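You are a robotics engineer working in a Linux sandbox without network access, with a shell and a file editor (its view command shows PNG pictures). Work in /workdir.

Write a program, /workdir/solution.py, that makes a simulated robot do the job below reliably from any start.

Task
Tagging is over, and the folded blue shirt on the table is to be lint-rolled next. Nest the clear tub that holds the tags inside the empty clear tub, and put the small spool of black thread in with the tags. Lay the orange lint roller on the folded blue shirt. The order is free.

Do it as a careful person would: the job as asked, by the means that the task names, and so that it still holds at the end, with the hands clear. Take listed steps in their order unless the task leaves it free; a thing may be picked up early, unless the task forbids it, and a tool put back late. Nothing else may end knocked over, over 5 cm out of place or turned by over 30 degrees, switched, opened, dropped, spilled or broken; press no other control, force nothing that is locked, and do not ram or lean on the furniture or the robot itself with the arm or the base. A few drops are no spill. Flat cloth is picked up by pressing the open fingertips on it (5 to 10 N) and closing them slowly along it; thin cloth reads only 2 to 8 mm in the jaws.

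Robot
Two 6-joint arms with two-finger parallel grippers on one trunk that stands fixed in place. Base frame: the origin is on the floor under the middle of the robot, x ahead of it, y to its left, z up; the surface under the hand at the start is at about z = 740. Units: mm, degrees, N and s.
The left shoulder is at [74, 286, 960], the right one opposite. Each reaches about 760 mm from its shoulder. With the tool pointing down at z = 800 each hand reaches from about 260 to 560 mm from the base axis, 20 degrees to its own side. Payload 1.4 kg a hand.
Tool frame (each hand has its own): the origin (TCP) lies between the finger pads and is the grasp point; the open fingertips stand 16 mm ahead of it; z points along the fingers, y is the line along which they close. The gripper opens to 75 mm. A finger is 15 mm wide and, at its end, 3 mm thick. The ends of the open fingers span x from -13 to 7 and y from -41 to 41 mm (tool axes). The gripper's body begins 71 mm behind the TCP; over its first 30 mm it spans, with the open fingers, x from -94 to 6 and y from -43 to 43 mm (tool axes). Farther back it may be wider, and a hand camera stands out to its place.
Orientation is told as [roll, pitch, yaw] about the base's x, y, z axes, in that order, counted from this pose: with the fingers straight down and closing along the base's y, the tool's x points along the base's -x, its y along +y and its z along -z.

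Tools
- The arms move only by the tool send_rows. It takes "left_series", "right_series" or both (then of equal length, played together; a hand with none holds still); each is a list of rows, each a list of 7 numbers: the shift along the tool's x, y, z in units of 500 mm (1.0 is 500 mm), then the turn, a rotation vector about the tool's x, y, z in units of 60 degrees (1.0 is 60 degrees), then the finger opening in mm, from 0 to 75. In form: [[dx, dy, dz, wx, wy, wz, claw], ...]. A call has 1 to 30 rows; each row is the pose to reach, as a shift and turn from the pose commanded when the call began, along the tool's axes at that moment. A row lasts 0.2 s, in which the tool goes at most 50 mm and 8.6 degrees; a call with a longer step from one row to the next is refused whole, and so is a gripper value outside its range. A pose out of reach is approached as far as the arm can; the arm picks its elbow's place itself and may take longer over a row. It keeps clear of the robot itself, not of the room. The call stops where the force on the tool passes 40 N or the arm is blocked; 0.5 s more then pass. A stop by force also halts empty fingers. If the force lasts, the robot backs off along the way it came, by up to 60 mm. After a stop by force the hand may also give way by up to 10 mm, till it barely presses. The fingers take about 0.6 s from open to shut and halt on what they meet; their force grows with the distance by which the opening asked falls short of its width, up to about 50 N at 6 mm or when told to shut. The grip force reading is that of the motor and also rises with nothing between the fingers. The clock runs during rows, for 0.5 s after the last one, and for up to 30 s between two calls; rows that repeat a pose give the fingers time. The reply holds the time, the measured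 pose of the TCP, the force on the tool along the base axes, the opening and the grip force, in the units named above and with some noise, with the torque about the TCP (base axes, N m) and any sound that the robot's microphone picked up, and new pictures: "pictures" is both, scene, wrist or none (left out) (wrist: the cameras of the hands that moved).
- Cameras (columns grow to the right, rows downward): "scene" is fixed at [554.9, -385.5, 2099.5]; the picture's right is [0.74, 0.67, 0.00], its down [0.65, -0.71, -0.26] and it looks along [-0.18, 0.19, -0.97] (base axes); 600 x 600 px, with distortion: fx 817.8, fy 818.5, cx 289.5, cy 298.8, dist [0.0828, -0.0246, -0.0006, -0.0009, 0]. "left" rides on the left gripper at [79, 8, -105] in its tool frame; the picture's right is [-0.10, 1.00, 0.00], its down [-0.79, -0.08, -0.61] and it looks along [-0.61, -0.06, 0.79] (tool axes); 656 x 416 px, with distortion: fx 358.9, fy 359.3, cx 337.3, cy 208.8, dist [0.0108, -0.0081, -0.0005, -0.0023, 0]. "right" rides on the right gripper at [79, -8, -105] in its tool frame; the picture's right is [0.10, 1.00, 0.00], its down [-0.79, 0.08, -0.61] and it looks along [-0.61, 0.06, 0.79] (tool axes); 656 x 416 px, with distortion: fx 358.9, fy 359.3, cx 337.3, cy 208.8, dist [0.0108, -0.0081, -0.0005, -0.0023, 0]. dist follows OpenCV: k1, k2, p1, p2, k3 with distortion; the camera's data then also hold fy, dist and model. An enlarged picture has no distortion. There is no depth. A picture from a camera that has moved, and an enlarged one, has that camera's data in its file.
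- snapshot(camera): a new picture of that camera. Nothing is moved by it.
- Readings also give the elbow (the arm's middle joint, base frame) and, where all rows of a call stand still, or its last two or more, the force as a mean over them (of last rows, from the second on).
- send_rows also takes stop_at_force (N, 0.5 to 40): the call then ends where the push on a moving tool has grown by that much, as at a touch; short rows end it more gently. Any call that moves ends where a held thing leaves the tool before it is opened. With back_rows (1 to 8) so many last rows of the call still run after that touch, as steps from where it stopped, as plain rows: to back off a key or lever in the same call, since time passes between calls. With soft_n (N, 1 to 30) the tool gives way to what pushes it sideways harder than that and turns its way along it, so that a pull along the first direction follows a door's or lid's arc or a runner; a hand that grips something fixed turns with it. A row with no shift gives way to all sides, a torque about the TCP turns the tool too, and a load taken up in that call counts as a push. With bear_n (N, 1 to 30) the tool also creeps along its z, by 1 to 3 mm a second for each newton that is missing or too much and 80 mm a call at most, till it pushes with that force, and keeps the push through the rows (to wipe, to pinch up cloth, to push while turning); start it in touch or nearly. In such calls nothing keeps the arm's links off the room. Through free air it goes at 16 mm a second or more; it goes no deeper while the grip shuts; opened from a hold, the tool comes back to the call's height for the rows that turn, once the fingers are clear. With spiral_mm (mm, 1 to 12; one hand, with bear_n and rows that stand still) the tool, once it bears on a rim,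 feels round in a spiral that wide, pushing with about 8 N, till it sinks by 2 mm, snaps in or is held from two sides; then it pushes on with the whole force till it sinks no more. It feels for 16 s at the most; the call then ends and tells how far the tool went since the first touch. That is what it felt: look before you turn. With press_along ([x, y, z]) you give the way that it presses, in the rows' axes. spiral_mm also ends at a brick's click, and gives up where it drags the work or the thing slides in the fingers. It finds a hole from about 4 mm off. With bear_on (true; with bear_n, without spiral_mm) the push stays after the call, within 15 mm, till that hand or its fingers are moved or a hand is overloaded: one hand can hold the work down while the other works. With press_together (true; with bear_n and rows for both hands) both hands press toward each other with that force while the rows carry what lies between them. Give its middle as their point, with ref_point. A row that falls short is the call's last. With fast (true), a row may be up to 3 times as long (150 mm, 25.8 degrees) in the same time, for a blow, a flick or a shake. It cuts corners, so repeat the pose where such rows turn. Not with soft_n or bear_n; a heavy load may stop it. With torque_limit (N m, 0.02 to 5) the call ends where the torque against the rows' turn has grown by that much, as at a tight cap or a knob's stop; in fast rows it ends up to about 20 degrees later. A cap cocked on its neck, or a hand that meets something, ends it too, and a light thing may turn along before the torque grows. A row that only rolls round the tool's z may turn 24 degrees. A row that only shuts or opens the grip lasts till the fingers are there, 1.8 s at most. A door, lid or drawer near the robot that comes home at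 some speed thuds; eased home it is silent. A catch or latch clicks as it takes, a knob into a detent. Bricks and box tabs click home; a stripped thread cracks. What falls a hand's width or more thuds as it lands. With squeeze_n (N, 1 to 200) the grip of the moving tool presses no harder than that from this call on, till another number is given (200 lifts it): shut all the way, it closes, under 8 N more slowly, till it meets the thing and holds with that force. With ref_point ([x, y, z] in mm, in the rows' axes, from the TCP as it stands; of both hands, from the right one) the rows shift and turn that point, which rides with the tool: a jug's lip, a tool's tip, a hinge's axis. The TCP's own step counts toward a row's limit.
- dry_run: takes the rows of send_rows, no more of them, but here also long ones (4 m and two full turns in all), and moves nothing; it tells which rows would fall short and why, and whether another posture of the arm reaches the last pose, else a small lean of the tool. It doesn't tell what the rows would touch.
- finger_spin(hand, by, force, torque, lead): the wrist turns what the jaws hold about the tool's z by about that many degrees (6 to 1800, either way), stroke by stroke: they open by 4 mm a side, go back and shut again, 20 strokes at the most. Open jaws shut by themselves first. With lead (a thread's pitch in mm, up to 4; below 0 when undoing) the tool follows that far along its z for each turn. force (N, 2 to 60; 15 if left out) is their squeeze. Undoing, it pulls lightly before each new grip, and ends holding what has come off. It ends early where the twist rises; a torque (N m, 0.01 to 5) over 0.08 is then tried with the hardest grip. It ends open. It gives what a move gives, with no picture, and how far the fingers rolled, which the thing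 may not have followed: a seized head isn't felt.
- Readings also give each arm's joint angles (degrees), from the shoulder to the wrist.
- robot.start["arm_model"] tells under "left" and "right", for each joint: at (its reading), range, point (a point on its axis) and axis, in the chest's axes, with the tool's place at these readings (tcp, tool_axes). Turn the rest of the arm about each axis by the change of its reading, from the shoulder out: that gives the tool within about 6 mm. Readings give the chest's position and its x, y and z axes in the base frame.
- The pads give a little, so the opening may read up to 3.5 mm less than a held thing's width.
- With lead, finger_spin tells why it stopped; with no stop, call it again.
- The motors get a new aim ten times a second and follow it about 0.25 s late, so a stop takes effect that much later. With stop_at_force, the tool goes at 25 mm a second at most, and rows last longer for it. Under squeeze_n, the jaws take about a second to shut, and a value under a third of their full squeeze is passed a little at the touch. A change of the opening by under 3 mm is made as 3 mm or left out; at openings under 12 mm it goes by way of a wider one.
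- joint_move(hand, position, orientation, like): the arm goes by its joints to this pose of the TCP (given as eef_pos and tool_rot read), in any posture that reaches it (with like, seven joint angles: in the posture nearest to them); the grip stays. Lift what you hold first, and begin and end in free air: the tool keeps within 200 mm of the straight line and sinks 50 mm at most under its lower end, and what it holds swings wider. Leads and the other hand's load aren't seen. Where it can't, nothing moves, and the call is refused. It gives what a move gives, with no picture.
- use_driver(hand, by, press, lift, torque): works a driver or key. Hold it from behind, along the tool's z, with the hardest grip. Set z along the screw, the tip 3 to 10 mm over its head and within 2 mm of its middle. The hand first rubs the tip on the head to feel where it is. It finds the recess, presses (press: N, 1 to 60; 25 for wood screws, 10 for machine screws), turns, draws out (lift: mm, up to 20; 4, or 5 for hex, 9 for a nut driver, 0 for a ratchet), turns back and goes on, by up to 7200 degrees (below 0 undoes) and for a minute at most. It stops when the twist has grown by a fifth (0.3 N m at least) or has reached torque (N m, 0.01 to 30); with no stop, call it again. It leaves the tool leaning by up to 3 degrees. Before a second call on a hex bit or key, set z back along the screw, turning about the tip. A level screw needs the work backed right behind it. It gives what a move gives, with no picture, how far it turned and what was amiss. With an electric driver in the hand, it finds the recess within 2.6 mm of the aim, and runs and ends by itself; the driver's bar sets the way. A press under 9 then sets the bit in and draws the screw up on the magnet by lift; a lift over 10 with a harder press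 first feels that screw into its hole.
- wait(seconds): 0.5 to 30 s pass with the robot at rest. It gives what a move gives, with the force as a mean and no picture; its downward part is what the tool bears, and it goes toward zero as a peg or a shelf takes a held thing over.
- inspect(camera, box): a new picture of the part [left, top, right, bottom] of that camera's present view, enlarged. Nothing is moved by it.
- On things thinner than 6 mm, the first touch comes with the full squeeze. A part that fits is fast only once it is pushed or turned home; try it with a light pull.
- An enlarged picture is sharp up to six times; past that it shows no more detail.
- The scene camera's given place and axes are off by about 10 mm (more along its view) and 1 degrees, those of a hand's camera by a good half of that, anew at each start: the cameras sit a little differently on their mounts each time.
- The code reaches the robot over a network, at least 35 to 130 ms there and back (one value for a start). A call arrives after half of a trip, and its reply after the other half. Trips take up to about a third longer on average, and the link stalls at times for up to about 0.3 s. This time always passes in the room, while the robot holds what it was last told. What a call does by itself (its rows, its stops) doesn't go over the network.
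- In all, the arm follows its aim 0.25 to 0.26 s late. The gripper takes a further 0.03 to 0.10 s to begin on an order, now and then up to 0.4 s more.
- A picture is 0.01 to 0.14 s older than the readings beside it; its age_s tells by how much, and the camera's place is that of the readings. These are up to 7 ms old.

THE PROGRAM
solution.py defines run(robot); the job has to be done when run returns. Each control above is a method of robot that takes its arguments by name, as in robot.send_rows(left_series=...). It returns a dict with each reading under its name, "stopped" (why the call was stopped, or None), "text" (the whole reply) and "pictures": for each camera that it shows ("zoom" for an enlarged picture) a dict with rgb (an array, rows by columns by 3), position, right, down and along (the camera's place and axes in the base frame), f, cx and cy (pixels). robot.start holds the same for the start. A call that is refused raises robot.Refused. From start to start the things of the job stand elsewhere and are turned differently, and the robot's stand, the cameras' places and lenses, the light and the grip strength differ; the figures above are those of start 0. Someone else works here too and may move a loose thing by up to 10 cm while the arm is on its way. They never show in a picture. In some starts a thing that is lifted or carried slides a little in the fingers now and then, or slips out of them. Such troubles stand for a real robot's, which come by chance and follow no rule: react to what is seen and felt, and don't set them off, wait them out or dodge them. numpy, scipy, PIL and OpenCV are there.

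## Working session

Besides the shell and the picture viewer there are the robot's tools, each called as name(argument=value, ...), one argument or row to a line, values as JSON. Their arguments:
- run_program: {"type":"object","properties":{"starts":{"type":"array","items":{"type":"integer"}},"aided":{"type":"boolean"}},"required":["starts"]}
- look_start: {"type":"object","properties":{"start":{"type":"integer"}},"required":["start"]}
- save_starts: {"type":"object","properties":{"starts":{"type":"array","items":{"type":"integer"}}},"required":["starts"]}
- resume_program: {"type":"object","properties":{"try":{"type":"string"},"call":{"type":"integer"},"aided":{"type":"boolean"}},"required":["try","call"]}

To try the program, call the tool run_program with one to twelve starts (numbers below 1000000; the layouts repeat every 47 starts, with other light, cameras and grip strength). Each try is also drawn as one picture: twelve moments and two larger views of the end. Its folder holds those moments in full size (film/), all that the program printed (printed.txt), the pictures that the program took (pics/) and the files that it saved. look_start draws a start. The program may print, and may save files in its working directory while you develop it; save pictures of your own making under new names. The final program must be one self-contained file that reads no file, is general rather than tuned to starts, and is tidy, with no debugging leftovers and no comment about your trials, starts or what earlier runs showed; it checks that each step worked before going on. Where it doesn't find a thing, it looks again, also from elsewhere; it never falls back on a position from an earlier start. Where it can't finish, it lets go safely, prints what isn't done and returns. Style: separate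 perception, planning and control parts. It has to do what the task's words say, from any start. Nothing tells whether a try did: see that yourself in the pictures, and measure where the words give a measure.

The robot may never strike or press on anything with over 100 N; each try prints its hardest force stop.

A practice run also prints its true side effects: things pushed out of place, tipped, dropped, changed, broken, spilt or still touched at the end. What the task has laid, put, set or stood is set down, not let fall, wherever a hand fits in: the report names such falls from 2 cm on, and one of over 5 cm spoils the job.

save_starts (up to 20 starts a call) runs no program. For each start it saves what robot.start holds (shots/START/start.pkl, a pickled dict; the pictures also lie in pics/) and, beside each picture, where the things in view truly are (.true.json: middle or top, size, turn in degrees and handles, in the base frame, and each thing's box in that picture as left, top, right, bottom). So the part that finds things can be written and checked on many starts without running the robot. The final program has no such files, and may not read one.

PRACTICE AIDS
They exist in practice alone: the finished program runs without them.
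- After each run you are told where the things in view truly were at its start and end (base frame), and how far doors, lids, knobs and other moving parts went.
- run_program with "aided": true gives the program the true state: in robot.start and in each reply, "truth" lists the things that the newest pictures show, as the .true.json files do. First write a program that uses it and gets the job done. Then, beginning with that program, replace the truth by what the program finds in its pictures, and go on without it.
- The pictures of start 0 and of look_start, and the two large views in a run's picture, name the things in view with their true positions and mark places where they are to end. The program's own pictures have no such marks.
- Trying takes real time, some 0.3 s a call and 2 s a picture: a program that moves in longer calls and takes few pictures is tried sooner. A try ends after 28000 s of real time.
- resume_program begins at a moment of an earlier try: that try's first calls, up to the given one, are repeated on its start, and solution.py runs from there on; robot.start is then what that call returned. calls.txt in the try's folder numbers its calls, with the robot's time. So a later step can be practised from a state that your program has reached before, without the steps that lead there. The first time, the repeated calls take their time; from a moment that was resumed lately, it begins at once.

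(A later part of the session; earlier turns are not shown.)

View /workdir/runs/038_start41/film.png

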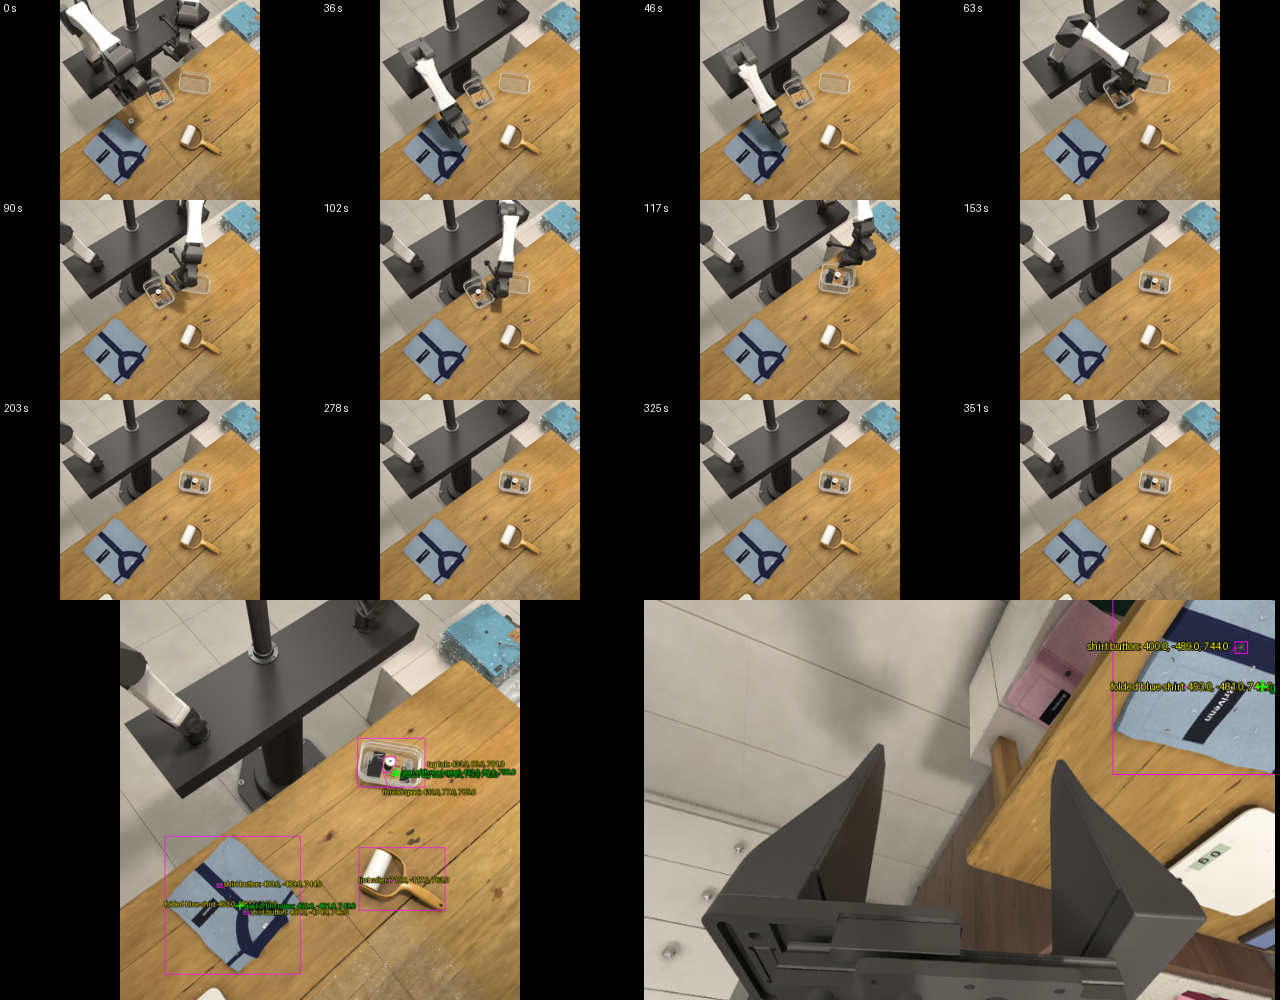

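View /workdir/runs/038_start44/film.png

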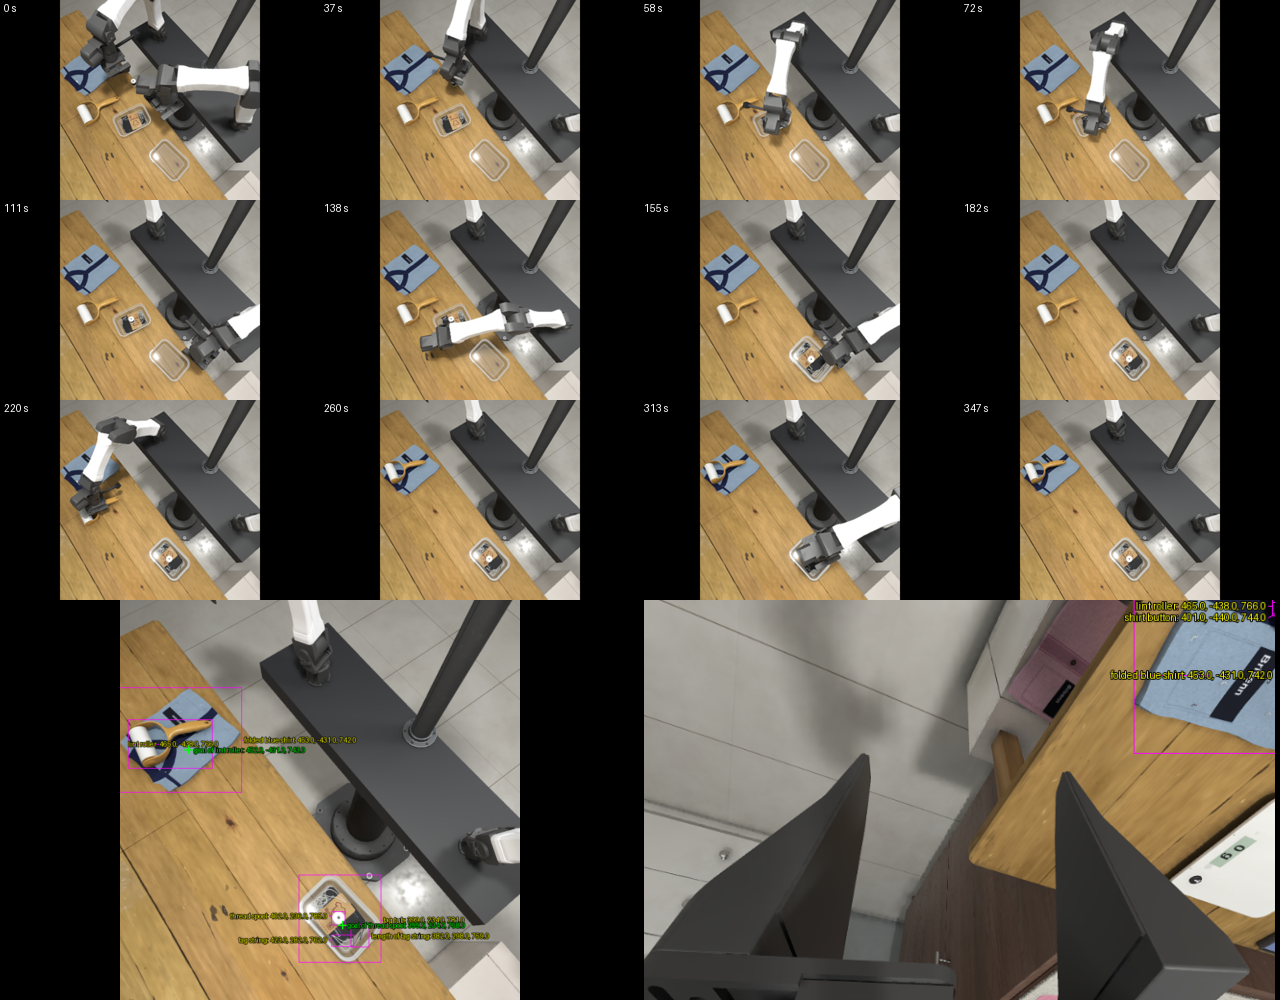

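```bash
cd /workdir; cat parts/70_job.py
```

```text
# ======================================================================================
# Control: moving one thing
# ======================================================================================

@dataclass(frozen=True)
class Step:
    words: str
    thing: str
    target: str
    goals: object       # from the layout to the poses the thing may end in, each with a cost
    test: object        # from the layout to whether the step is done

    def can_be_judged(self, layout):
        return self.thing in layout and self.target in layout

    def is_done(self, layout):
        return self.can_be_judged(layout) and self.test(layout)


STEPS = (Step("put the spool in with the tags", "spool", "tag tub", spool_goals, spool_is_with_tags),
         Step("nest the tag tub in the empty tub", "tag tub", "empty tub", tub_goals, tubs_are_nested),
         Step("lay the lint roller on the shirt", "roller", "shirt", roller_goals, roller_is_on_shirt))
SQUEEZE = {"spool": 20.0, "tag tub": 35.0, "empty tub": 35.0, "roller": 200.0}


def attempt(action, *arguments):
    """Runs the action; tells whether it went through without trouble. A fit without a solution is trouble too."""
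    try:
        action(*arguments)
    except (Trouble, np.linalg.LinAlgError) as trouble:
        print(f"Trouble: {trouble}.")
        note("TROUBLE", str(trouble))
        return False
    return True


class Move:
    """One try at a step: fetch the thing, carry it, set it down, and leave the hand empty and parked."""

    DEMANDS = (1.0, np.inf), (0.35, np.inf)     # on a plan, from strict to lax: the hand's room and the most cost

    def __init__(self, job, step, thing):
        self.job, self.step, self.thing, self.layout = job, step, thing, job.layout
        self.arm = self.plan = self.start = self.grasp = None
        self.relay = self.holding = self.low = False
        self.room = 1.0

    def _planner(self, **options):
        target = None if self.relay else self.step.target
        return Planner(self.job.calibration, self.layout, self.thing, target, room=self.room, **options)

    def _bare_table(self, room):
        return self.job.scene.bare_table(room, transform(self.start, BODIES[self.thing]))

    def _table_goals(self):
        target = self.layout[self.step.target]
        middle = target.middle() if isinstance(target, Shirt) else target[:2, 3]
        return table_goals(self.thing, self.start, middle, self._bare_table(14.0))

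    def _plans(self):
        """For each demand: direct plans first, then plans that rest the thing where a direct plan exists."""
        for room, most in self.DEMANDS:
            self.room, self.relay = room, False
            direct, goals = self._planner(), self.step.goals(self.layout)
            yield from direct.plans(self.start, goals, most)
            self.relay = True
            for plan in itertools.islice(self._planner().plans(self.start, self._table_goals(), most), 30):
                if next(direct.plans(plan.goal, goals, 0.6 * most), None):
                    yield plan

    def _look(self):
        """A tub in the fingers hides too much of the table for the arm to learn from the view."""
        hidden = "tub" in self.thing and self.arm.opening == 0.0
        return self.arm.look(None if hidden else self.job.scene.table, bodies_of(self.layout))

    def _is_in_place(self, views, name):
        """Whether the first view that shows the thing has it where the layout does; if not, the layout is mended."""
        before = self.layout[name]
        for view in views:
            pose = confirm(view, name, self.layout)
            if pose is not None:
                self.layout[name] = pose
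                return True
            found = find_things(view, grid_around(before, 260.0), [name], {} if "tub" in name else self.layout)
            if name in found and gap_between(found[name], before)[0] < 140.0:
                if cargo_of(self.layout, name):
                    found.update(find_spool(view, grid_around(found[name], 120.0), found[name]))
                note("moved", name, found[name][:3, 3] - before[:3, 3])
                self.layout.update(found)
                return False
        self._note_unseen(name)
        return True

    def _note_unseen(self, name):
        if not self.job.doubt_is_settled(name):
            raise Trouble(f"the {name} isn't seen where it was")

    def _tool(self):
        """The tool's pose for the planned grasp of the thing as it lies."""
        return self.layout[self.thing] @ self.plan.grasp.tool

    def _choose(self):
        """Takes the best plan that hasn't failed before, and its arm."""
        self.start = self.layout[self.thing]
        self.plan = next((plan for plan in self._plans() if not self.job.has_failed(plan)), None)
        if self.plan is None:
            self.job.failed_plans.clear()
            raise Trouble(f"no arm has a way to move the {self.thing}")
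        note("plan", self.thing, self.plan.hand, type(self).__name__, self.relay, self.plan.cost, self.plan.grasp.width, "tilt", np.degrees(np.arccos(min(1, -self._tool()[2, 2]))), self._tool()[:3, 3], self.plan.goal[:3, 3], [pose[2, 3].round() for pose in self.plan.path[::3]])
        if self.arm is not self.job.arms[self.plan.hand]:
            self._leave()
            self.arm = self.job.arms[self.plan.hand]

    def _hover(self, pose):
        """Swings the hand to above its grasp of the thing at that pose."""
        self.arm.swing_to(self._planner().hover(self.plan.hand, pose @ self.plan.grasp.tool))

    def _can_be_followed(self):
        start, end = self._tool(), self.plan.goal @ self.plan.grasp.tool
        path = self.plan.path[::1 + len(self.plan.path) // 20] + self.plan.path[-1:]
        return self.arm.can_follow([stand_off(start), start, *path, end, stand_off(end)])

    def _line_up(self):
        """Goes to the stand-off, by sight; tells whether the thing still lies where the plan has it."""
        self.low = True
        for _ in range(3):
            self.arm.follow([stand_off(self._tool())], 25.0)
            if not self._is_in_place([self._look()], self.thing):
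                return False
            if is_near(self.arm.pose(), stand_off(self._tool()), 7.0, 3.0):
                break
        return True

    def _approach(self):
        """Brings the open hand just before the thing, planning anew whenever that has been moved."""
        for _ in range(10):
            self._rise()
            self._choose()
            if not attempt(self._hover, self.start):
                self.job.failed_plans.append(self.plan)
                continue
            view = self._look()
            if not self.arm.is_calibrated():
                self.job.calibrate(self.arm)
            elif self._is_in_place([view], self.thing):
                if not self._can_be_followed():
                    self.job.failed_plans.append(self.plan)
                elif self._line_up():
                    return
        raise Trouble(f"the hand doesn't get to the {self.thing}")

    def _check_grip(self):
        note("gap", self.arm.gap(), self.arm.reply[self.arm.hand + "_ft_force"])
        if not self.grasp.holds_at(self.arm.gap()):
            raise Trouble(f"the {self.thing} isn't in the fingers")

    def _take(self):
        self.start, self.grasp = self.layout[self.thing], self.plan.grasp
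        self.arm.set_fingers(self.grasp.opening())
        for back, step, within in ((35.0, 18.0, 4.0), (0.0, 12.0, 2.0)):
            aim = drawn_back(self._tool(), back)
            self.arm.move_to(aim, step, within)
            x, y, ahead = transform(inverse(self.arm.pose()), aim[:3, 3])
            if ahead > 6.0 or np.hypot(x, y) > 10.0:
                raise Trouble(f"something holds the hand off the {self.thing}")
        self.arm.set_fingers(0.0, squeeze_n=SQUEEZE[self.thing])
        self._check_grip()
        if self.arm.gap() > self.grasp.width + self.grasp.slack:
            raise Trouble(f"the fingers have caught more than they should of the {self.thing}")
        self.holding = True
        for name in cargo_of(self.layout, self.thing):
            del self.layout[name]

    def _load(self):
        """The pose of the thing in the fingers."""
        return self.arm.pose() @ inverse(self.grasp.tool)

    def _measure_load(self, view):
        """A small thing is taken to sit in the fingers as planned."""

    def _check_lift(self):
        """For a small thing the opening tells all."""

    def _look_at_load(self):
        self.layout[self.thing] = self._load()
        view = self._look()
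        self._measure_load(view)
        self.layout[self.thing] = self._load()
        block_body(view, transform(self._load(), BODIES[self.thing]))
        return view

    def _deliver(self, goals):
        """Carries the thing to above the best of the goals; gives that goal and the tool's pose over it."""
        for margin, grasp in itertools.product((1.5, -10.0), (self.grasp, self.plan.grasp)):
            planner = self._planner(least_margin=margin)
            plan = planner.delivery(self.arm.hand, grasp, self.arm.pose() @ inverse(grasp.tool), planner.free(goals))
            if plan is not None:
                self.grasp = grasp
                self.arm.follow(plan.path, 26.0)
                self._check_grip()
                return plan.goal, plan.path[-1]
        raise Trouble(f"the arm has no way on with the {self.thing}")

    def _glance_at(self, name):
        view = self.job.scene.glance(self.layout[name])
        block_body(view, transform(self._load(), BODIES[self.thing]))
        note("look", "scene", view=view)
        return view

    def _views_of_target(self, tool, view):
        """Views of the target tub: from beside the tool's pose over it, then from back where the load came from."""
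        target = self.step.target
        rim = transform(self.layout[target], Tub.EDGES.points)
        way = self._planner().lookout(self.arm.hand, self.grasp, tool, view, tool @ inverse(self.arm.mount()), rim)
        note("lookout", way and way[-1][:3, 3] - tool[:3, 3])
        if way and self.arm.can_follow(way):
            self.arm.follow(way, 26.0)
        yield self._look_at_load()
        yield self._glance_at(target)
        self._deliver([(self.start, 0.0)])
        yield self._glance_at(target)

    def _carry(self, view):
        """Brings the load, which the view shows, over its goal, following a tub that has been moved; gives the goal."""
        target = self.step.target
        if self.relay or target == "shirt":
            return self._deliver([(self.plan.goal, 0.0)] if self.relay else self.step.goals(self.layout))[0]
        for _ in range(3):
            goal, tool = self._deliver(self.step.goals(self.layout))
            goal_in_target = inverse(self.layout[target]) @ goal
            if self._is_in_place(self._views_of_target(tool, view), target):
                others = [(pose, cost + 5.0) for pose, cost in self.step.goals(self.layout)]
                return self._deliver([(self.layout[target] @ goal_in_target, 0.0)] + others)[0]
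        raise Trouble(f"the {target} doesn't stay in place")

    def _come_down(self, tool):
        for _ in range(2):
            self.arm.follow([raised(tool, -2.0)], 9.0)
            note("down", step_between(tool, self.arm.pose())[:3], self.arm.gap(), self.arm.reply[self.arm.hand + "_ft_force"])
            if self.arm.pose()[2, 3] < tool[2, 3] + 2.0:
                break

    def _lower_to(self, goal):
        tool = goal @ self.grasp.tool
        self.arm.move_to(raised(tool, min(self.arm.pose()[2, 3] - tool[2, 3], 42.0)), 16.0, 2.5)
        self._come_down(tool)

    def _set_down(self, goal):
        self._lower_to(goal)
        self.holding = False

    def _transport(self):
        self.arm.follow([raised(self._tool(), 32.0)], 12.0)
        self._check_grip()
        view = self._look_at_load()
        self._check_lift()
        self._set_down(self._carry(view))

    def _rise(self):
        """Draws the hand back along its fingers and up into free air."""
        if self.low:
            tool = self.arm.pose()
            self.arm.follow([stand_off(tool)], 16.0)
            hover = self._planner().hover(self.arm.hand, tool)
            self.arm.opening = WIDE_OPEN
            self.arm.follow([raised(stand_off(tool), 20.0) if hover is None else hover], 30.0)
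            self.low = False

    def _put_aside(self):
        """Sets down what the hand still holds: where it came from, or else on bare table."""
        self.relay = True
        goals = [(self.start, 0.0)] + [(pose, cost + 5.0) for pose, cost in self._table_goals()]
        self._set_down(self._deliver(goals)[0])

    def _lower_in_place(self):
        self.arm.lower(transform(self._load(), BODIES[self.thing])[:, 2].min() - TABLE_Z)

    def _let_go(self):
        for action in (self._put_aside, self._lower_in_place):
            if self.holding and self.grasp.holds_at(self.arm.gap()):
                attempt(action)
        if self.low and self.arm.opening == 0.0:
            self.layout[self.thing] = self._load()
            attempt(self.arm.set_fingers, max(self.grasp.opening(), min(self.arm.gap() + 15.0, WIDE_OPEN)))

    def _leave(self):
        if self.arm is not None:
            for action in (self._rise, self.arm.park):
                attempt(action)

    def run(self):
        try:
            self._approach()
            self._take()
            self._transport()
        except Trouble:
            self.job.failed_plans += [self.plan] if self.plan else []
            raise
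        finally:
            self._let_go()
            self._leave()


class Nesting(Move):
    """A tub is large enough for its slant in the fingers to matter, and may catch on the other's rim.

    Two easy grasps, with a rest on the table between them, are therefore liked better than an awkward one. Once the
    tubs have touched, the empty one may cling to the load; if it is gone from its place, both are put there.
    """

    DEMANDS = (1.0, 3.8), *Move.DEMANDS

    def __init__(self, job, step, thing):
        super().__init__(job, step, thing)
        self.scouts = set()
        self.touched = self.clings = False

    def _choose(self):
        """Each arm first looks at the goal with its hand empty, to learn its own error there."""
        super()._choose()
        if not self.relay and self.arm not in self.scouts and gap_between(self.start, self.plan.goal)[0] > 100.0:
            self.scouts.add(self.arm)
            if attempt(self._hover, self.plan.goal):
                view = self._look()
                if self.arm.is_calibrated():
                    self._is_in_place([view], self.step.target)
                self._choose()

    def _take(self):
        super()._take()
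        self.touched = clearance(transform(self.start, BODIES[self.thing]), self._planner().target) < 5.0

    def _views_of_target(self, tool, view):
        return itertools.islice(super()._views_of_target(tool, view), 2 if self.touched else None)

    def _note_unseen(self, name):
        self.clings = self.touched
        if not self.clings:
            super()._note_unseen(name)

    def _measure_load(self, view):
        """Mends the grasp by what the view shows of the tub; tells whether it shows it well.

        The tub is taken to have left its planned seat in the fingers only if that explains the view clearly better.
        """
        tool = self.arm.pose()
        fit = Tub.fit_held(view, tool @ inverse(self.plan.grasp.tool), tool, 4.0, 3.0)
        if fit.share < 0.85:
            swung = Tub.fit_held(view, self._load(), tool, 8.0, 27.0)
            fit = swung if swung.share > fit.share + 0.15 else fit
        change = inverse(self.plan.grasp.tool) @ inverse(fit.pose) @ self.arm.pose()  # dev
        note("held", change[:3, 3], np.degrees(turn_vector(change[:3, :3])), fit.share, fit.in_view)
        if shows_well := fit.share > 0.5:
            self.grasp = Grasp(inverse(fit.pose) @ tool, self.grasp.width)
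        return shows_well

    def _check_lift(self):
        """A tub that is seen to have swung, or isn't seen and hangs by its flange, is put back before it falls."""
        by_flange = self.grasp is self.plan.grasp and self.arm.gap() < Tub.FLANGE_OUT[0] - Tub.FLANGE_IN[0] + 0.2
        if by_flange or not is_near(self.grasp.tool, self.plan.grasp.tool, 12.0, 9.0):
            self.grasp = self.plan.grasp
            super()._set_down(self.start)
            raise Trouble(f"the {self.thing} hangs badly in the fingers")

    def _is_seated(self, goal, rise, degrees):
        note("seated", step_between(goal, self._load())[:3], np.degrees(tilt_of(self._load())))
        return self._load()[2, 3] < goal[2, 3] + rise and tilt_of(self._load()) < rad(degrees)

    def _set_down(self, goal):
        """A tub that catches is lifted and lowered again. If it then is nearly in, it is left there for a new grasp."""
        tries_left = 2
        while not (self.relay or self.clings):
            if not tries_left:
                raise Trouble(f"the {self.thing} doesn't go into its seat")
            tries_left -= 1
            self._look_at_load()
            self._lower_to(goal)
            if self._measure_load(self._look()) and self._is_seated(goal, 4.5, 3.2):
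                self.holding = False
                return
            if not tries_left and self._is_seated(goal, 24.0, 12.0):
                self.arm.follow([self.arm.pose()], 9.0)
                self.holding = False
                return
            self.arm.follow([raised(self.arm.pose(), 45.0)], 12.0)
            self._check_grip()
            self.touched = True
            goal = self._carry(self._look_at_load())
        super()._set_down(goal)


class Laying(Move):
    """The roller may droop in the fingers. If its roll lands early, the grip is eased so that it can level out."""

    def _lower_to(self, goal):
        tool = goal @ self.grasp.tool
        for height in (45.0, 30.0, 20.0, 10.0, 2.0):
            aim = raised(tool, min(self.arm.pose()[2, 3] - tool[2, 3], height))
            self.arm.follow([aim], 9.0)
            note("lay", height, step_between(aim, self.arm.pose())[:3], self.arm.reply[self.arm.hand + "_ft_force"])
            if not is_near(self.arm.pose(), aim, 6.0, 3.0):
                self.arm.set_fingers(0.0, squeeze_n=5.0)
                break
        self._come_down(tool)


class Slide(Move):
    """Draws a thing along the table, out from under the robot's platform."""

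    def _planner(self, **options):
        return SlidePlanner(self.job.calibration, self.layout, self.thing, None, **options)

    def _plans(self):
        planner, home = self._planner(), self.job.homes.setdefault(self.thing, self.start)
        return planner.plans(self.start, nearby_goals(self.thing, home, planner.platform, self._bare_table(0.0)))

    def _transport(self):
        """The thing lags in the fingers, so the last bit is slid by sight."""
        self.holding = False
        self.arm.follow(self.plan.path, 10.0)
        for _ in range(3):
            self._check_grip()
            self.layout[self.thing] = self._load()
            pose = confirm(self._look(), self.thing, self.layout)
            if pose is None or is_near(pose, self.plan.goal, 2.0, 1.5):
                break
            self.arm.move_to(self.plan.goal @ inverse(pose) @ self.arm.pose(), 6.0, 2.0)


# ======================================================================================
# Control: the job
# ======================================================================================

class Job:
    """Surveys the table, makes a move that is still needed, and surveys again till all is seen to be done."""

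    TRIES = 9

    def __init__(self, robot):
        self.robot = robot
        self.calibration = Calibration({hand: Kinematics(robot.start, hand) for hand in HANDS})
        self.arms = {hand: Arm(robot, hand, self.calibration) for hand in HANDS}
        self.scene = SceneCamera(robot)
        self.layout, self.doubted, self.homes, self.failed_plans = {}, {}, {}, []

    def has_failed(self, plan):
        return any(plan.hand == failed.hand and is_near(plan.path[0], failed.path[0], 10.0, 7.0)
                   for failed in self.failed_plans)

    def doubt_is_settled(self, name):
        """Whether a hand failed to see the thing here before, and a survey has shown it here again since."""
        before, self.doubted[name] = self.doubted.get(name), self.layout[name]
        return before is not None and gap_between(before, self.layout[name])[0] < 8.0

    def _views_from_above(self, arm):
        """Views from poses that together cover the table on the arm's side."""
        is_bare = self.scene.bare_table(0.0)
        for bearing, distance in itertools.product(rad([-10, -45, 25]), (260.0, 400.0)):
            yaw = arm.side * bearing
            position = np.append(arm.kinematics.base + distance * np.array([np.cos(yaw), np.sin(yaw)]), 930.0)
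            pose = self.calibration.base() @ tool_pose(position, yaw)
            below = pose[:3, 3] + lattice((120, 20), (120, 20), (0, 1))
            if is_bare(below).mean() > 0.25 and attempt(arm.swing_to, pose):
                yield arm.look(self.scene.table, bodies_of(self.layout))

    def calibrate(self, arm):
        if not any(arm.is_calibrated() for _ in self._views_from_above(arm)):
            raise Trouble(f"the {arm.hand} hand's camera finds no part of the table that it knows")

    def _missing(self):
        return [name for name in THINGS if name not in self.layout]

    def _search_with(self, arm):
        views = self._views_from_above(arm)
        while self._missing() and (view := next(views, None)):
            area = grid_around(shifted(view.pose, 180.0 * unit(view.pose[:3, 2] * [1, 1, 0])), 300.0)
            self.layout.update(find_things(view, area, self._missing(), self.layout))
        attempt(arm.park)

    def survey(self):
        """Finds the things anew: with the scene camera, twice if need be, and then with the hands' cameras."""
        for arm in self.arms.values():
            attempt(arm.park)
        before, self.layout = self.layout, self.scene.survey(self.layout)
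        if not self.calibration.seen:
            self.calibration.anchor(self.scene.base)
        for hand, arm in self.arms.items():
            if not before and not arm.is_calibrated():
                start = self.robot.start
                arm.place(View(start["pictures"][hand]), start, self.scene.table, bodies_of(self.layout))
        if self._missing():
            self.layout = {**self.layout, **self.scene.survey(before)}
        for hand in reversed(HANDS):
            self._search_with(self.arms[hand])
        note("layout", {name: pose.middle() if name == "shirt" else (inverse(self.calibration.base()) @ pose)[:3, 3] for name, pose in self.layout.items()}, [step.is_done(self.layout) for step in STEPS], view=self.scene.view, layout=self.layout)

    def undone(self):
        return [step for step in STEPS if not step.is_done(self.layout)]

    def _next_move(self, step):
        for name in (step.thing, step.target):
            if name in BODIES and Planner(self.calibration, self.layout, name, None).is_caught(self.layout[name]):
                return Slide(self, step, name)
        return {"spool": Move, "tag tub": Nesting, "roller": Laying}[step.thing](self, step, step.thing)

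    def run(self):
        tries = dict.fromkeys(STEPS, 0)
        while True:
            self.survey()
            steps = [step for step in self.undone() if step.can_be_judged(self.layout) and tries[step] < self.TRIES]
            if not steps:
                return
            step = min(steps, key=lambda step: tries[step] // 3)
            tries[step] += 1
            attempt(self._next_move(step).run)


def run(robot):
    job = Job(robot)
    try:
        job.run()
    except robot.Refused as refusal:
        print(f"The robot refused a call: {refusal}")
    for step in job.undone():
        print(f"Not done, or not seen to be done: {step.words}.")
    if not job.undone():
        print("The job is done.")
```

```bash
cd /workdir; cat parts/35_layout.py; cat dev/lay.py; cat dev/lib.py; cat dev/common.py; cat dev/tail.py
```

```text
# ======================================================================================
# Perception: the layout, a dict from each thing's name to its pose (for the shirt, its outline)
# ======================================================================================

WORK_AREA = Grid([30.0, -820.0], [980.0, 780.0], 2.0)
BODIES = {"tag tub": Tub.body(), "empty tub": Tub.body(), "spool": Spool.body(), "roller": Roller.body()}


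def bodies_of(layout):
    return [transform(pose, BODIES[name]) for name, pose in layout.items() if name in BODIES]


def grid_around(pose, half):
    return Grid(pose[:2, 3] - half, pose[:2, 3] + half, 2.0)


def best_fit(fits, least):
    good = [fit for fit in fits if fit.share > least and fit.in_view > 0.3]
    return max(good, key=lambda fit: fit.share, default=None)


def find_level_tubs(view, grid):
    """The tubs that stand level, singly or nested, and how well the picture bears out the one with the tags."""
    found, fits, share = {}, [], 0.0
    for pose in Tub.places(view, grid):
        single = Tub.fit(view, pose, 20.0)
        if Tub.dark_share(view, single.pose) < 0.08:
            fits.append((single, {"empty tub": single.pose}))
        else:
            nest = Tub.match(view, pose, 20.0, (0.0, Tub.NESTED_RISE))
            fits += [(single, {"tag tub": single.pose}),
                     (nest, {"empty tub": nest.pose, "tag tub": raised(nest.pose, Tub.NESTED_RISE)})]
    note("tubs", [(list(tubs), fit.pose[:2, 3], fit.share, fit.in_view) for fit, tubs in fits if fit.share > 0.7])
    fits = [(fit, tubs) for fit, tubs in fits if fit.share > max(0.8, 1.0 - 0.3 * fit.in_view) and fit.in_view > 0.35]
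    nest_bonus = 0.04 * (grid is WORK_AREA and all("tag tub" in tubs for _, tubs in fits))
    for fit, tubs in sorted(fits, key=lambda item: -item[0].share - nest_bonus * len(item[1])):
        if all(gap_between(fit.pose, pose)[0] > 110.0 for pose in found.values()) and not set(tubs) & set(found):
            found.update(tubs)
            share = fit.share if "tag tub" in tubs else share
    return found, share


def find_tubs(view, grid, before):
    """Both tubs. Unless they plainly stand apart, a tag tub that lies askew is looked for as well."""
    found, share = find_level_tubs(view, grid)
    likely, nested = {**before, **found}, len(found) == 2 and tubs_are_nested(found)
    if not {"tag tub", "empty tub"} <= set(likely) or (len(found) == 2 and share > 0.85 and not nested):
        return found
    guesses = [levelled(likely["tag tub"])]
    if not nested:
        guesses += [pose for pose in Tub.places(view, grid) if Tub.dark_share(view, pose) > 0.08]
    upper, lower = Tub.fit_pair(view, guesses, likely["empty tub"], 38.0)
    note("pair", upper.pose[:3, 3], np.degrees(tilt_of(upper.pose)), upper.share, upper.in_view, lower.pose[:2, 3], lower.share, lower.in_view)
    if nested and (upper.share < share + 0.07 or upper.pose[2, 3] < TABLE_Z + Tub.NESTED_RISE + 6.0):
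        return found
    if upper.share > max(share + 0.04, 0.78) and upper.in_view > 0.35 and Tub.dark_share(view, upper.pose) > 0.08:
        found["tag tub"] = upper.pose
        if lower.share > 0.75:
            found["empty tub"] = lower.pose
    return found


def is_inside(spool, tub):
    x, y, _ = transform(inverse(tub), spool[:3, 3])
    return rounded_distance(x, y, *Tub.FLANGE_IN[:3]) < -6.0


def seen_through(view, tub, spool):
    """The spool's pose; if the view shows it within the tub's outline, moved along the line of sight onto the tags."""
    eye, place = transform(inverse(tub), [view.pose[:3, 3], spool[:3, 3]])
    share = (Tub.TAGS_Z + Spool.RADIUS - place[2]) / (eye[2] - place[2])
    on_tags = shifted(spool, share * (view.pose[:3, 3] - spool[:3, 3]))
    return on_tags if is_inside(on_tags, tub) else spool


def spools_on_tags(view, tub):
    """The likeliest fits of a spool on the tags in the tub, both level and propped."""
    floor = tub @ flat_pose(0.0, 0.0, 0.0, Tub.TAGS_Z - TABLE_Z)
    view = view.in_frame(floor)
    fits = [fit for fit in Spool.search(view, grid_around(np.eye(4), 120.0)) if is_inside(floor @ fit.pose, tub)][:3]
    fits += [Spool.rated(view, Spool.fit(view, fit.pose, 6.0, propped=True)) for fit in fits]
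    return [Fit(floor @ fit.pose, fit.share, fit.in_view) for fit in fits]


def find_spool(view, grid, tub):
    """On the table or in the tub; there it takes more proof, as white string on black tags looks much like it."""
    fits = Spool.search(view, grid)
    if tub is not None:
        fits = [Fit(seen_through(view, tub, fit.pose), fit.share - 0.05, fit.in_view) for fit in fits]
        fits += spools_on_tags(view, tub)
        for fit in fits:
            fit.share -= 0.08 * is_inside(fit.pose, tub)
    note("spool", [(fit.pose[:3, 3], Spool.stands(fit.pose), fit.share) for fit in sorted(fits, key=lambda fit: -fit.share)[:3]])
    fit = best_fit(fits, 0.66)
    return {"spool": fit.pose} if fit else {}


def find_roller(view, grid):
    fit = best_fit([fit for fit in Roller.search(view, grid) if Roller.handle_evidence(view, fit.pose) > 0.13], 0.62)
    note("roller", fit and (fit.pose[:2, 3], fit.share, Roller.handle_evidence(view, fit.pose)))
    return {"roller": fit.pose} if fit else {}


def find_things(view, grid, names, before):
    """Those of the named things that the view shows within the grid; `before` is the layout as last known."""
    found = find_tubs(view, grid, before) if {"tag tub", "empty tub"} & set(names) else {}
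    if "spool" in names:
        found.update(find_spool(view, grid, {**before, **found}.get("tag tub")))
    if "roller" in names:
        found.update(find_roller(view, grid))
    if "shirt" in names:
        found["shirt"] = Shirt.search(view, grid, found.get("roller"))
    return {name: pose for name, pose in found.items() if pose is not None}


def across_sight(view, name, known, seen):
    """The seen pose without its shift along the line of sight, which an error in the camera's height makes large."""
    points = transform(seen, BODIES[name])
    shown = view.sees(view.project(points))
    sight = unit(np.average(points, axis=0, weights=shown + 0.01) - view.pose[:3, 3])
    note("sight", np.degrees(np.arcsin(-sight[2])), (seen - known)[:3, 3] @ sight * sight)
    return shifted(seen, (known - seen)[:3, 3] @ sight * sight * [1.0, 1.0, 0.0])


def confirm(view, name, layout):
    """The thing's exact pose if a hand's view shows it about where the layout has it, else None."""
    pose, (kind, least) = layout[name], {"spool": (Spool, 0.55), "roller": (Roller, 0.55)}.get(name, (Tub, 0.8))
    if name == "tag tub" and Tub.is_askew(pose) and "empty tub" in layout:
        fit = Tub.fit_pair(view, [pose], layout["empty tub"], 9.0)[0]
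    else:
        fit = kind.fit(view, pose, 12.0)
    note("confirm", name, (inverse(pose) @ fit.pose)[:3, 3], np.degrees(gap_between(pose, fit.pose)[1]), fit.share, fit.in_view)
    if kind is not Roller:
        least -= 0.12 * is_near(fit.pose, pose, 4.0, 2.0)
        return across_sight(view, name, pose, fit.pose) if fit.share > least and fit.in_view > 0.2 else None
    note("handle", Roller.handle_evidence(view, pose))
    if fit.share > least and fit.in_view > 0.6:
        return shifted(pose, fit.pose[:3, 3] - pose[:3, 3])
    return pose if Roller.frame_shows(view, pose) else None


def tubs_are_nested(layout):
    x, y, z = transform(inverse(layout["empty tub"]), layout["tag tub"][:3, 3])
    return np.hypot(x, y) < 8.0 and z < Tub.NESTED_RISE + 5.0 and tilt_of(layout["tag tub"]) < rad(5)


def spool_is_with_tags(layout):
    return is_inside(layout["spool"], layout["tag tub"])


def roller_is_on_shirt(layout):
    return layout["shirt"].depth_of(transform(layout["roller"], Roller.FEET)).min() > 5.0


class SceneCamera:
    """The fixed camera. Its first survey sets the map that all poses refer to."""

    PART = 0.35

    def __init__(self, robot):
        self.robot, self.lens = robot, View(robot.start["pictures"]["scene"])
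        self.size = np.array([self.lens.width, self.lens.height])
        self.view = self.cast = self.table = self.base = None

    def _enlarged(self, corner):
        """A part of the picture; its upper left corner is given in shares of the whole."""
        corner = np.clip(corner, 0.0, 1.0 - self.PART)
        box = np.rint([corner * self.size, (corner + self.PART) * self.size]).astype(int)
        return self.robot.inspect(camera="scene", box=box.ravel().tolist())["pictures"]["zoom"]

    def glance(self, pose):
        """An enlarged view of what lies round this pose."""
        view = View(self._enlarged(self.lens.project(pose[:3, 3], self.view.pose) / self.size - self.PART / 2))
        view.pose = self.view.pose
        return view.balanced(self.cast)

    def survey(self, before):
        """The layout as the whole picture, enlarged part by part, shows it; `before` is the layout as last known."""
        corners = itertools.product(np.linspace(0.0, 1.0 - self.PART, 3), repeat=2)
        view = stitch([self._enlarged(corner) for corner in corners])
        if self.view is None:
            self.cast = colour_cast(view)
            heights = (Tub.seeming_height(view, pose) for pose in Tub.places(view.balanced(self.cast), WORK_AREA))
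            heights = list(itertools.islice(filter(None, heights), 2)) or [TABLE_Z]
            view.pose = raised(view.pose, TABLE_Z - np.mean(heights))
            self.base = Platform.search(view)
        else:
            view.balanced(self.cast).pose = self.view.pose
        layout = find_things(view, WORK_AREA, THINGS, before)
        self.view, self.table = view, TableMap(view, bodies_of(layout))
        return layout

    def bare_table(self, room, lifted=np.zeros((0, 3))):
        """A test of which points lie over bare table, with that much room, once the body `lifted` is gone."""
        bare = wood_mask(self.view).astype(np.uint8)
        gone = np.zeros_like(bare)
        fill_hull(self.view, gone, lifted)
        bare, seen = WORK_AREA.render(self.view, bare | cv2.dilate(gone, disc(6)), TABLE_Z)
        bare = cv2.morphologyEx(bare * seen, cv2.MORPH_CLOSE, disc(2))
        bare = cv2.erode(bare, disc(room / WORK_AREA.step), borderValue=0)
        return lambda points: sample(bare, WORK_AREA.cells(points)) > 0
from rec import *
def true_layout(s):
    T=truth(s); L={}
    for n,k in (('tag tub','tag tub'),('empty tub','lower plastic tub')): L[n]=flat_pose(*T[k]['centre'][:2],rad(T[k]['yaw']))
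    L['spool']=Spool.standing(*T['thread spool']['centre'][:2]); t=T['lint roller']; L['roller']=flat_pose(*t['centre'][:2],rad(t['yaw']-90))@flat_pose(-86,0,0,0)
    c=np.array(T['folded blue shirt']['centre'][:2]); L['shirt']=Shirt(c+rounded_outline(125,110,15,0,24)[0][:,:2]@turn([0,0,-.35])[:2,:2].T)
    return L
import glob
for _f in sorted(glob.glob('/workdir/parts/*.py'))+['/workdir/dev/tail.py']:
    exec(compile(open(_f).read(),_f,'exec'))
import pickle, json, numpy as np, cv2, glob, os
def load(s):
    d=pickle.load(open(f'/workdir/shots/{s}/start.pkl','rb'))
    return d
def truth(s):
    T={}
    for c in ('scene','left','right'):
        for t in json.load(open(f'/workdir/shots/{s}/pics/000_{c}.true.json'))['things']:
            if 'centre' in t: T.setdefault(t['name'],t)
    return T
def save(name,rgb): cv2.imwrite(f'/workdir/view/{name}.png',np.ascontiguousarray(rgb[...,::-1]))
def grid(ims,n):
    ims=list(ims)
    while len(ims)%n: ims.append(np.zeros_like(ims[0]))
    return np.vstack([np.hstack(ims[i:i+n]) for i in range(0,len(ims),n)])
def truth(s):
    T={}
    for c in ('scene','left','right'):
        for t in json.load(open(f'/workdir/shots/{s}/pics/000_{c}.true.json'))['things']:
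            if 'centre' in t: T.setdefault(t['name'],t)
            elif 'top' in t: T.setdefault(t['name'],dict(t,centre=[t['top'][0],t['top'][1],765.]))
    return T
def as_dict(things):
    T={}
    for t in things:
        if 'centre' in t: T[t['name']]=t
    for t in things:
        if 'top' in t: T.setdefault(t['name'],dict(t,centre=[t['top'][0],t['top'][1],765.]))
    return T


# ---- development only ----
import pickle as _pickle, time as _time, traceback as _traceback
_LOG = []; _ROBOT = [None]; _OUT = [None]
def _fmt(x):
    if isinstance(x, (float, np.floating)): return '%.2f' % x if abs(x) < 3 else '%.1f' % x
    if isinstance(x, np.ndarray): return '[' + ' '.join('%.1f' % v for v in x.ravel()) + ']'
    if isinstance(x, (list, tuple)): return '(' + ' '.join(_fmt(v) for v in x) + ')'
    if isinstance(x, dict): return '{' + ', '.join(f'{k}: {_fmt(v)}' for k, v in x.items()) + '}'
    return str(x)
def note(*a, view=None, layout=None, seen=None):
    n = len(_ROBOT[0].calls) if _ROBOT[0] else 0
    print(f'@{n}', *[_fmt(x) for x in a], file=_OUT[0], flush=True)
    if view is not None and _ROBOT[0]:
        _LOG.append(dict(n=n, kind=a[0], rgb=cv2.imencode('.png', view.rgb)[1], pose=view.pose, seen=seen, read_pose=view.read_pose, focal=view.focal, centre=view.centre, dist=view.dist,
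                         blocked=cv2.imencode('.png', view.blocked)[1], cast=np.median(np.log(view.rgb[::16, ::16] + 8.0) - view.log_rgb[::16, ::16], axis=(0, 1)),
                         layout=layout and {k: getattr(v, 'outline', v) for k, v in layout.items()}))
class _Rec:
    def __init__(s, r): s.r = r; s.start = r.start; s.Refused = r.Refused; s.calls = []
    def __getattr__(s, n):
        def f(**k):
            out = getattr(s.r, n)(**k)
            s.calls.append((n, k, {key: v for key, v in out.items() if key != 'pictures'})); return out
        return f
_run = run
def run(robot):
    _ROBOT[0] = rec = _Rec(robot); t = _time.time(); _OUT[0] = open('log.txt', 'w')
    try: _run(rec)
    except Exception: print(_traceback.format_exc())
    finally:
        print('real %.0f s, cpu %.0f s' % (_time.time() - t, _time.process_time())); _pickle.dump((rec.start, rec.calls, _LOG), open('rec.pkl', 'wb'))
```

save_starts(
  starts=[40,41,42,43,44,45,46],
)

```text
shots/40: start.pkl, pics/000_scene.true.json, pics/000_right.true.json, pics/000_left.true.json
shots/41: start.pkl, pics/000_scene.true.json, pics/000_right.true.json, pics/000_left.true.json
shots/42: start.pkl, pics/000_scene.true.json, pics/000_right.true.json, pics/000_left.true.json
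shots/43: start.pkl, pics/000_scene.true.json, pics/000_right.true.json, pics/000_left.true.json
shots/44: start.pkl, pics/000_scene.true.json, pics/000_right.true.json, pics/000_left.true.json
shots/45: start.pkl, pics/000_scene.true.json, pics/000_right.true.json, pics/000_left.true.json
shots/46: start.pkl, pics/000_scene.true.json, pics/000_right.true.json, pics/000_left.true.json
```

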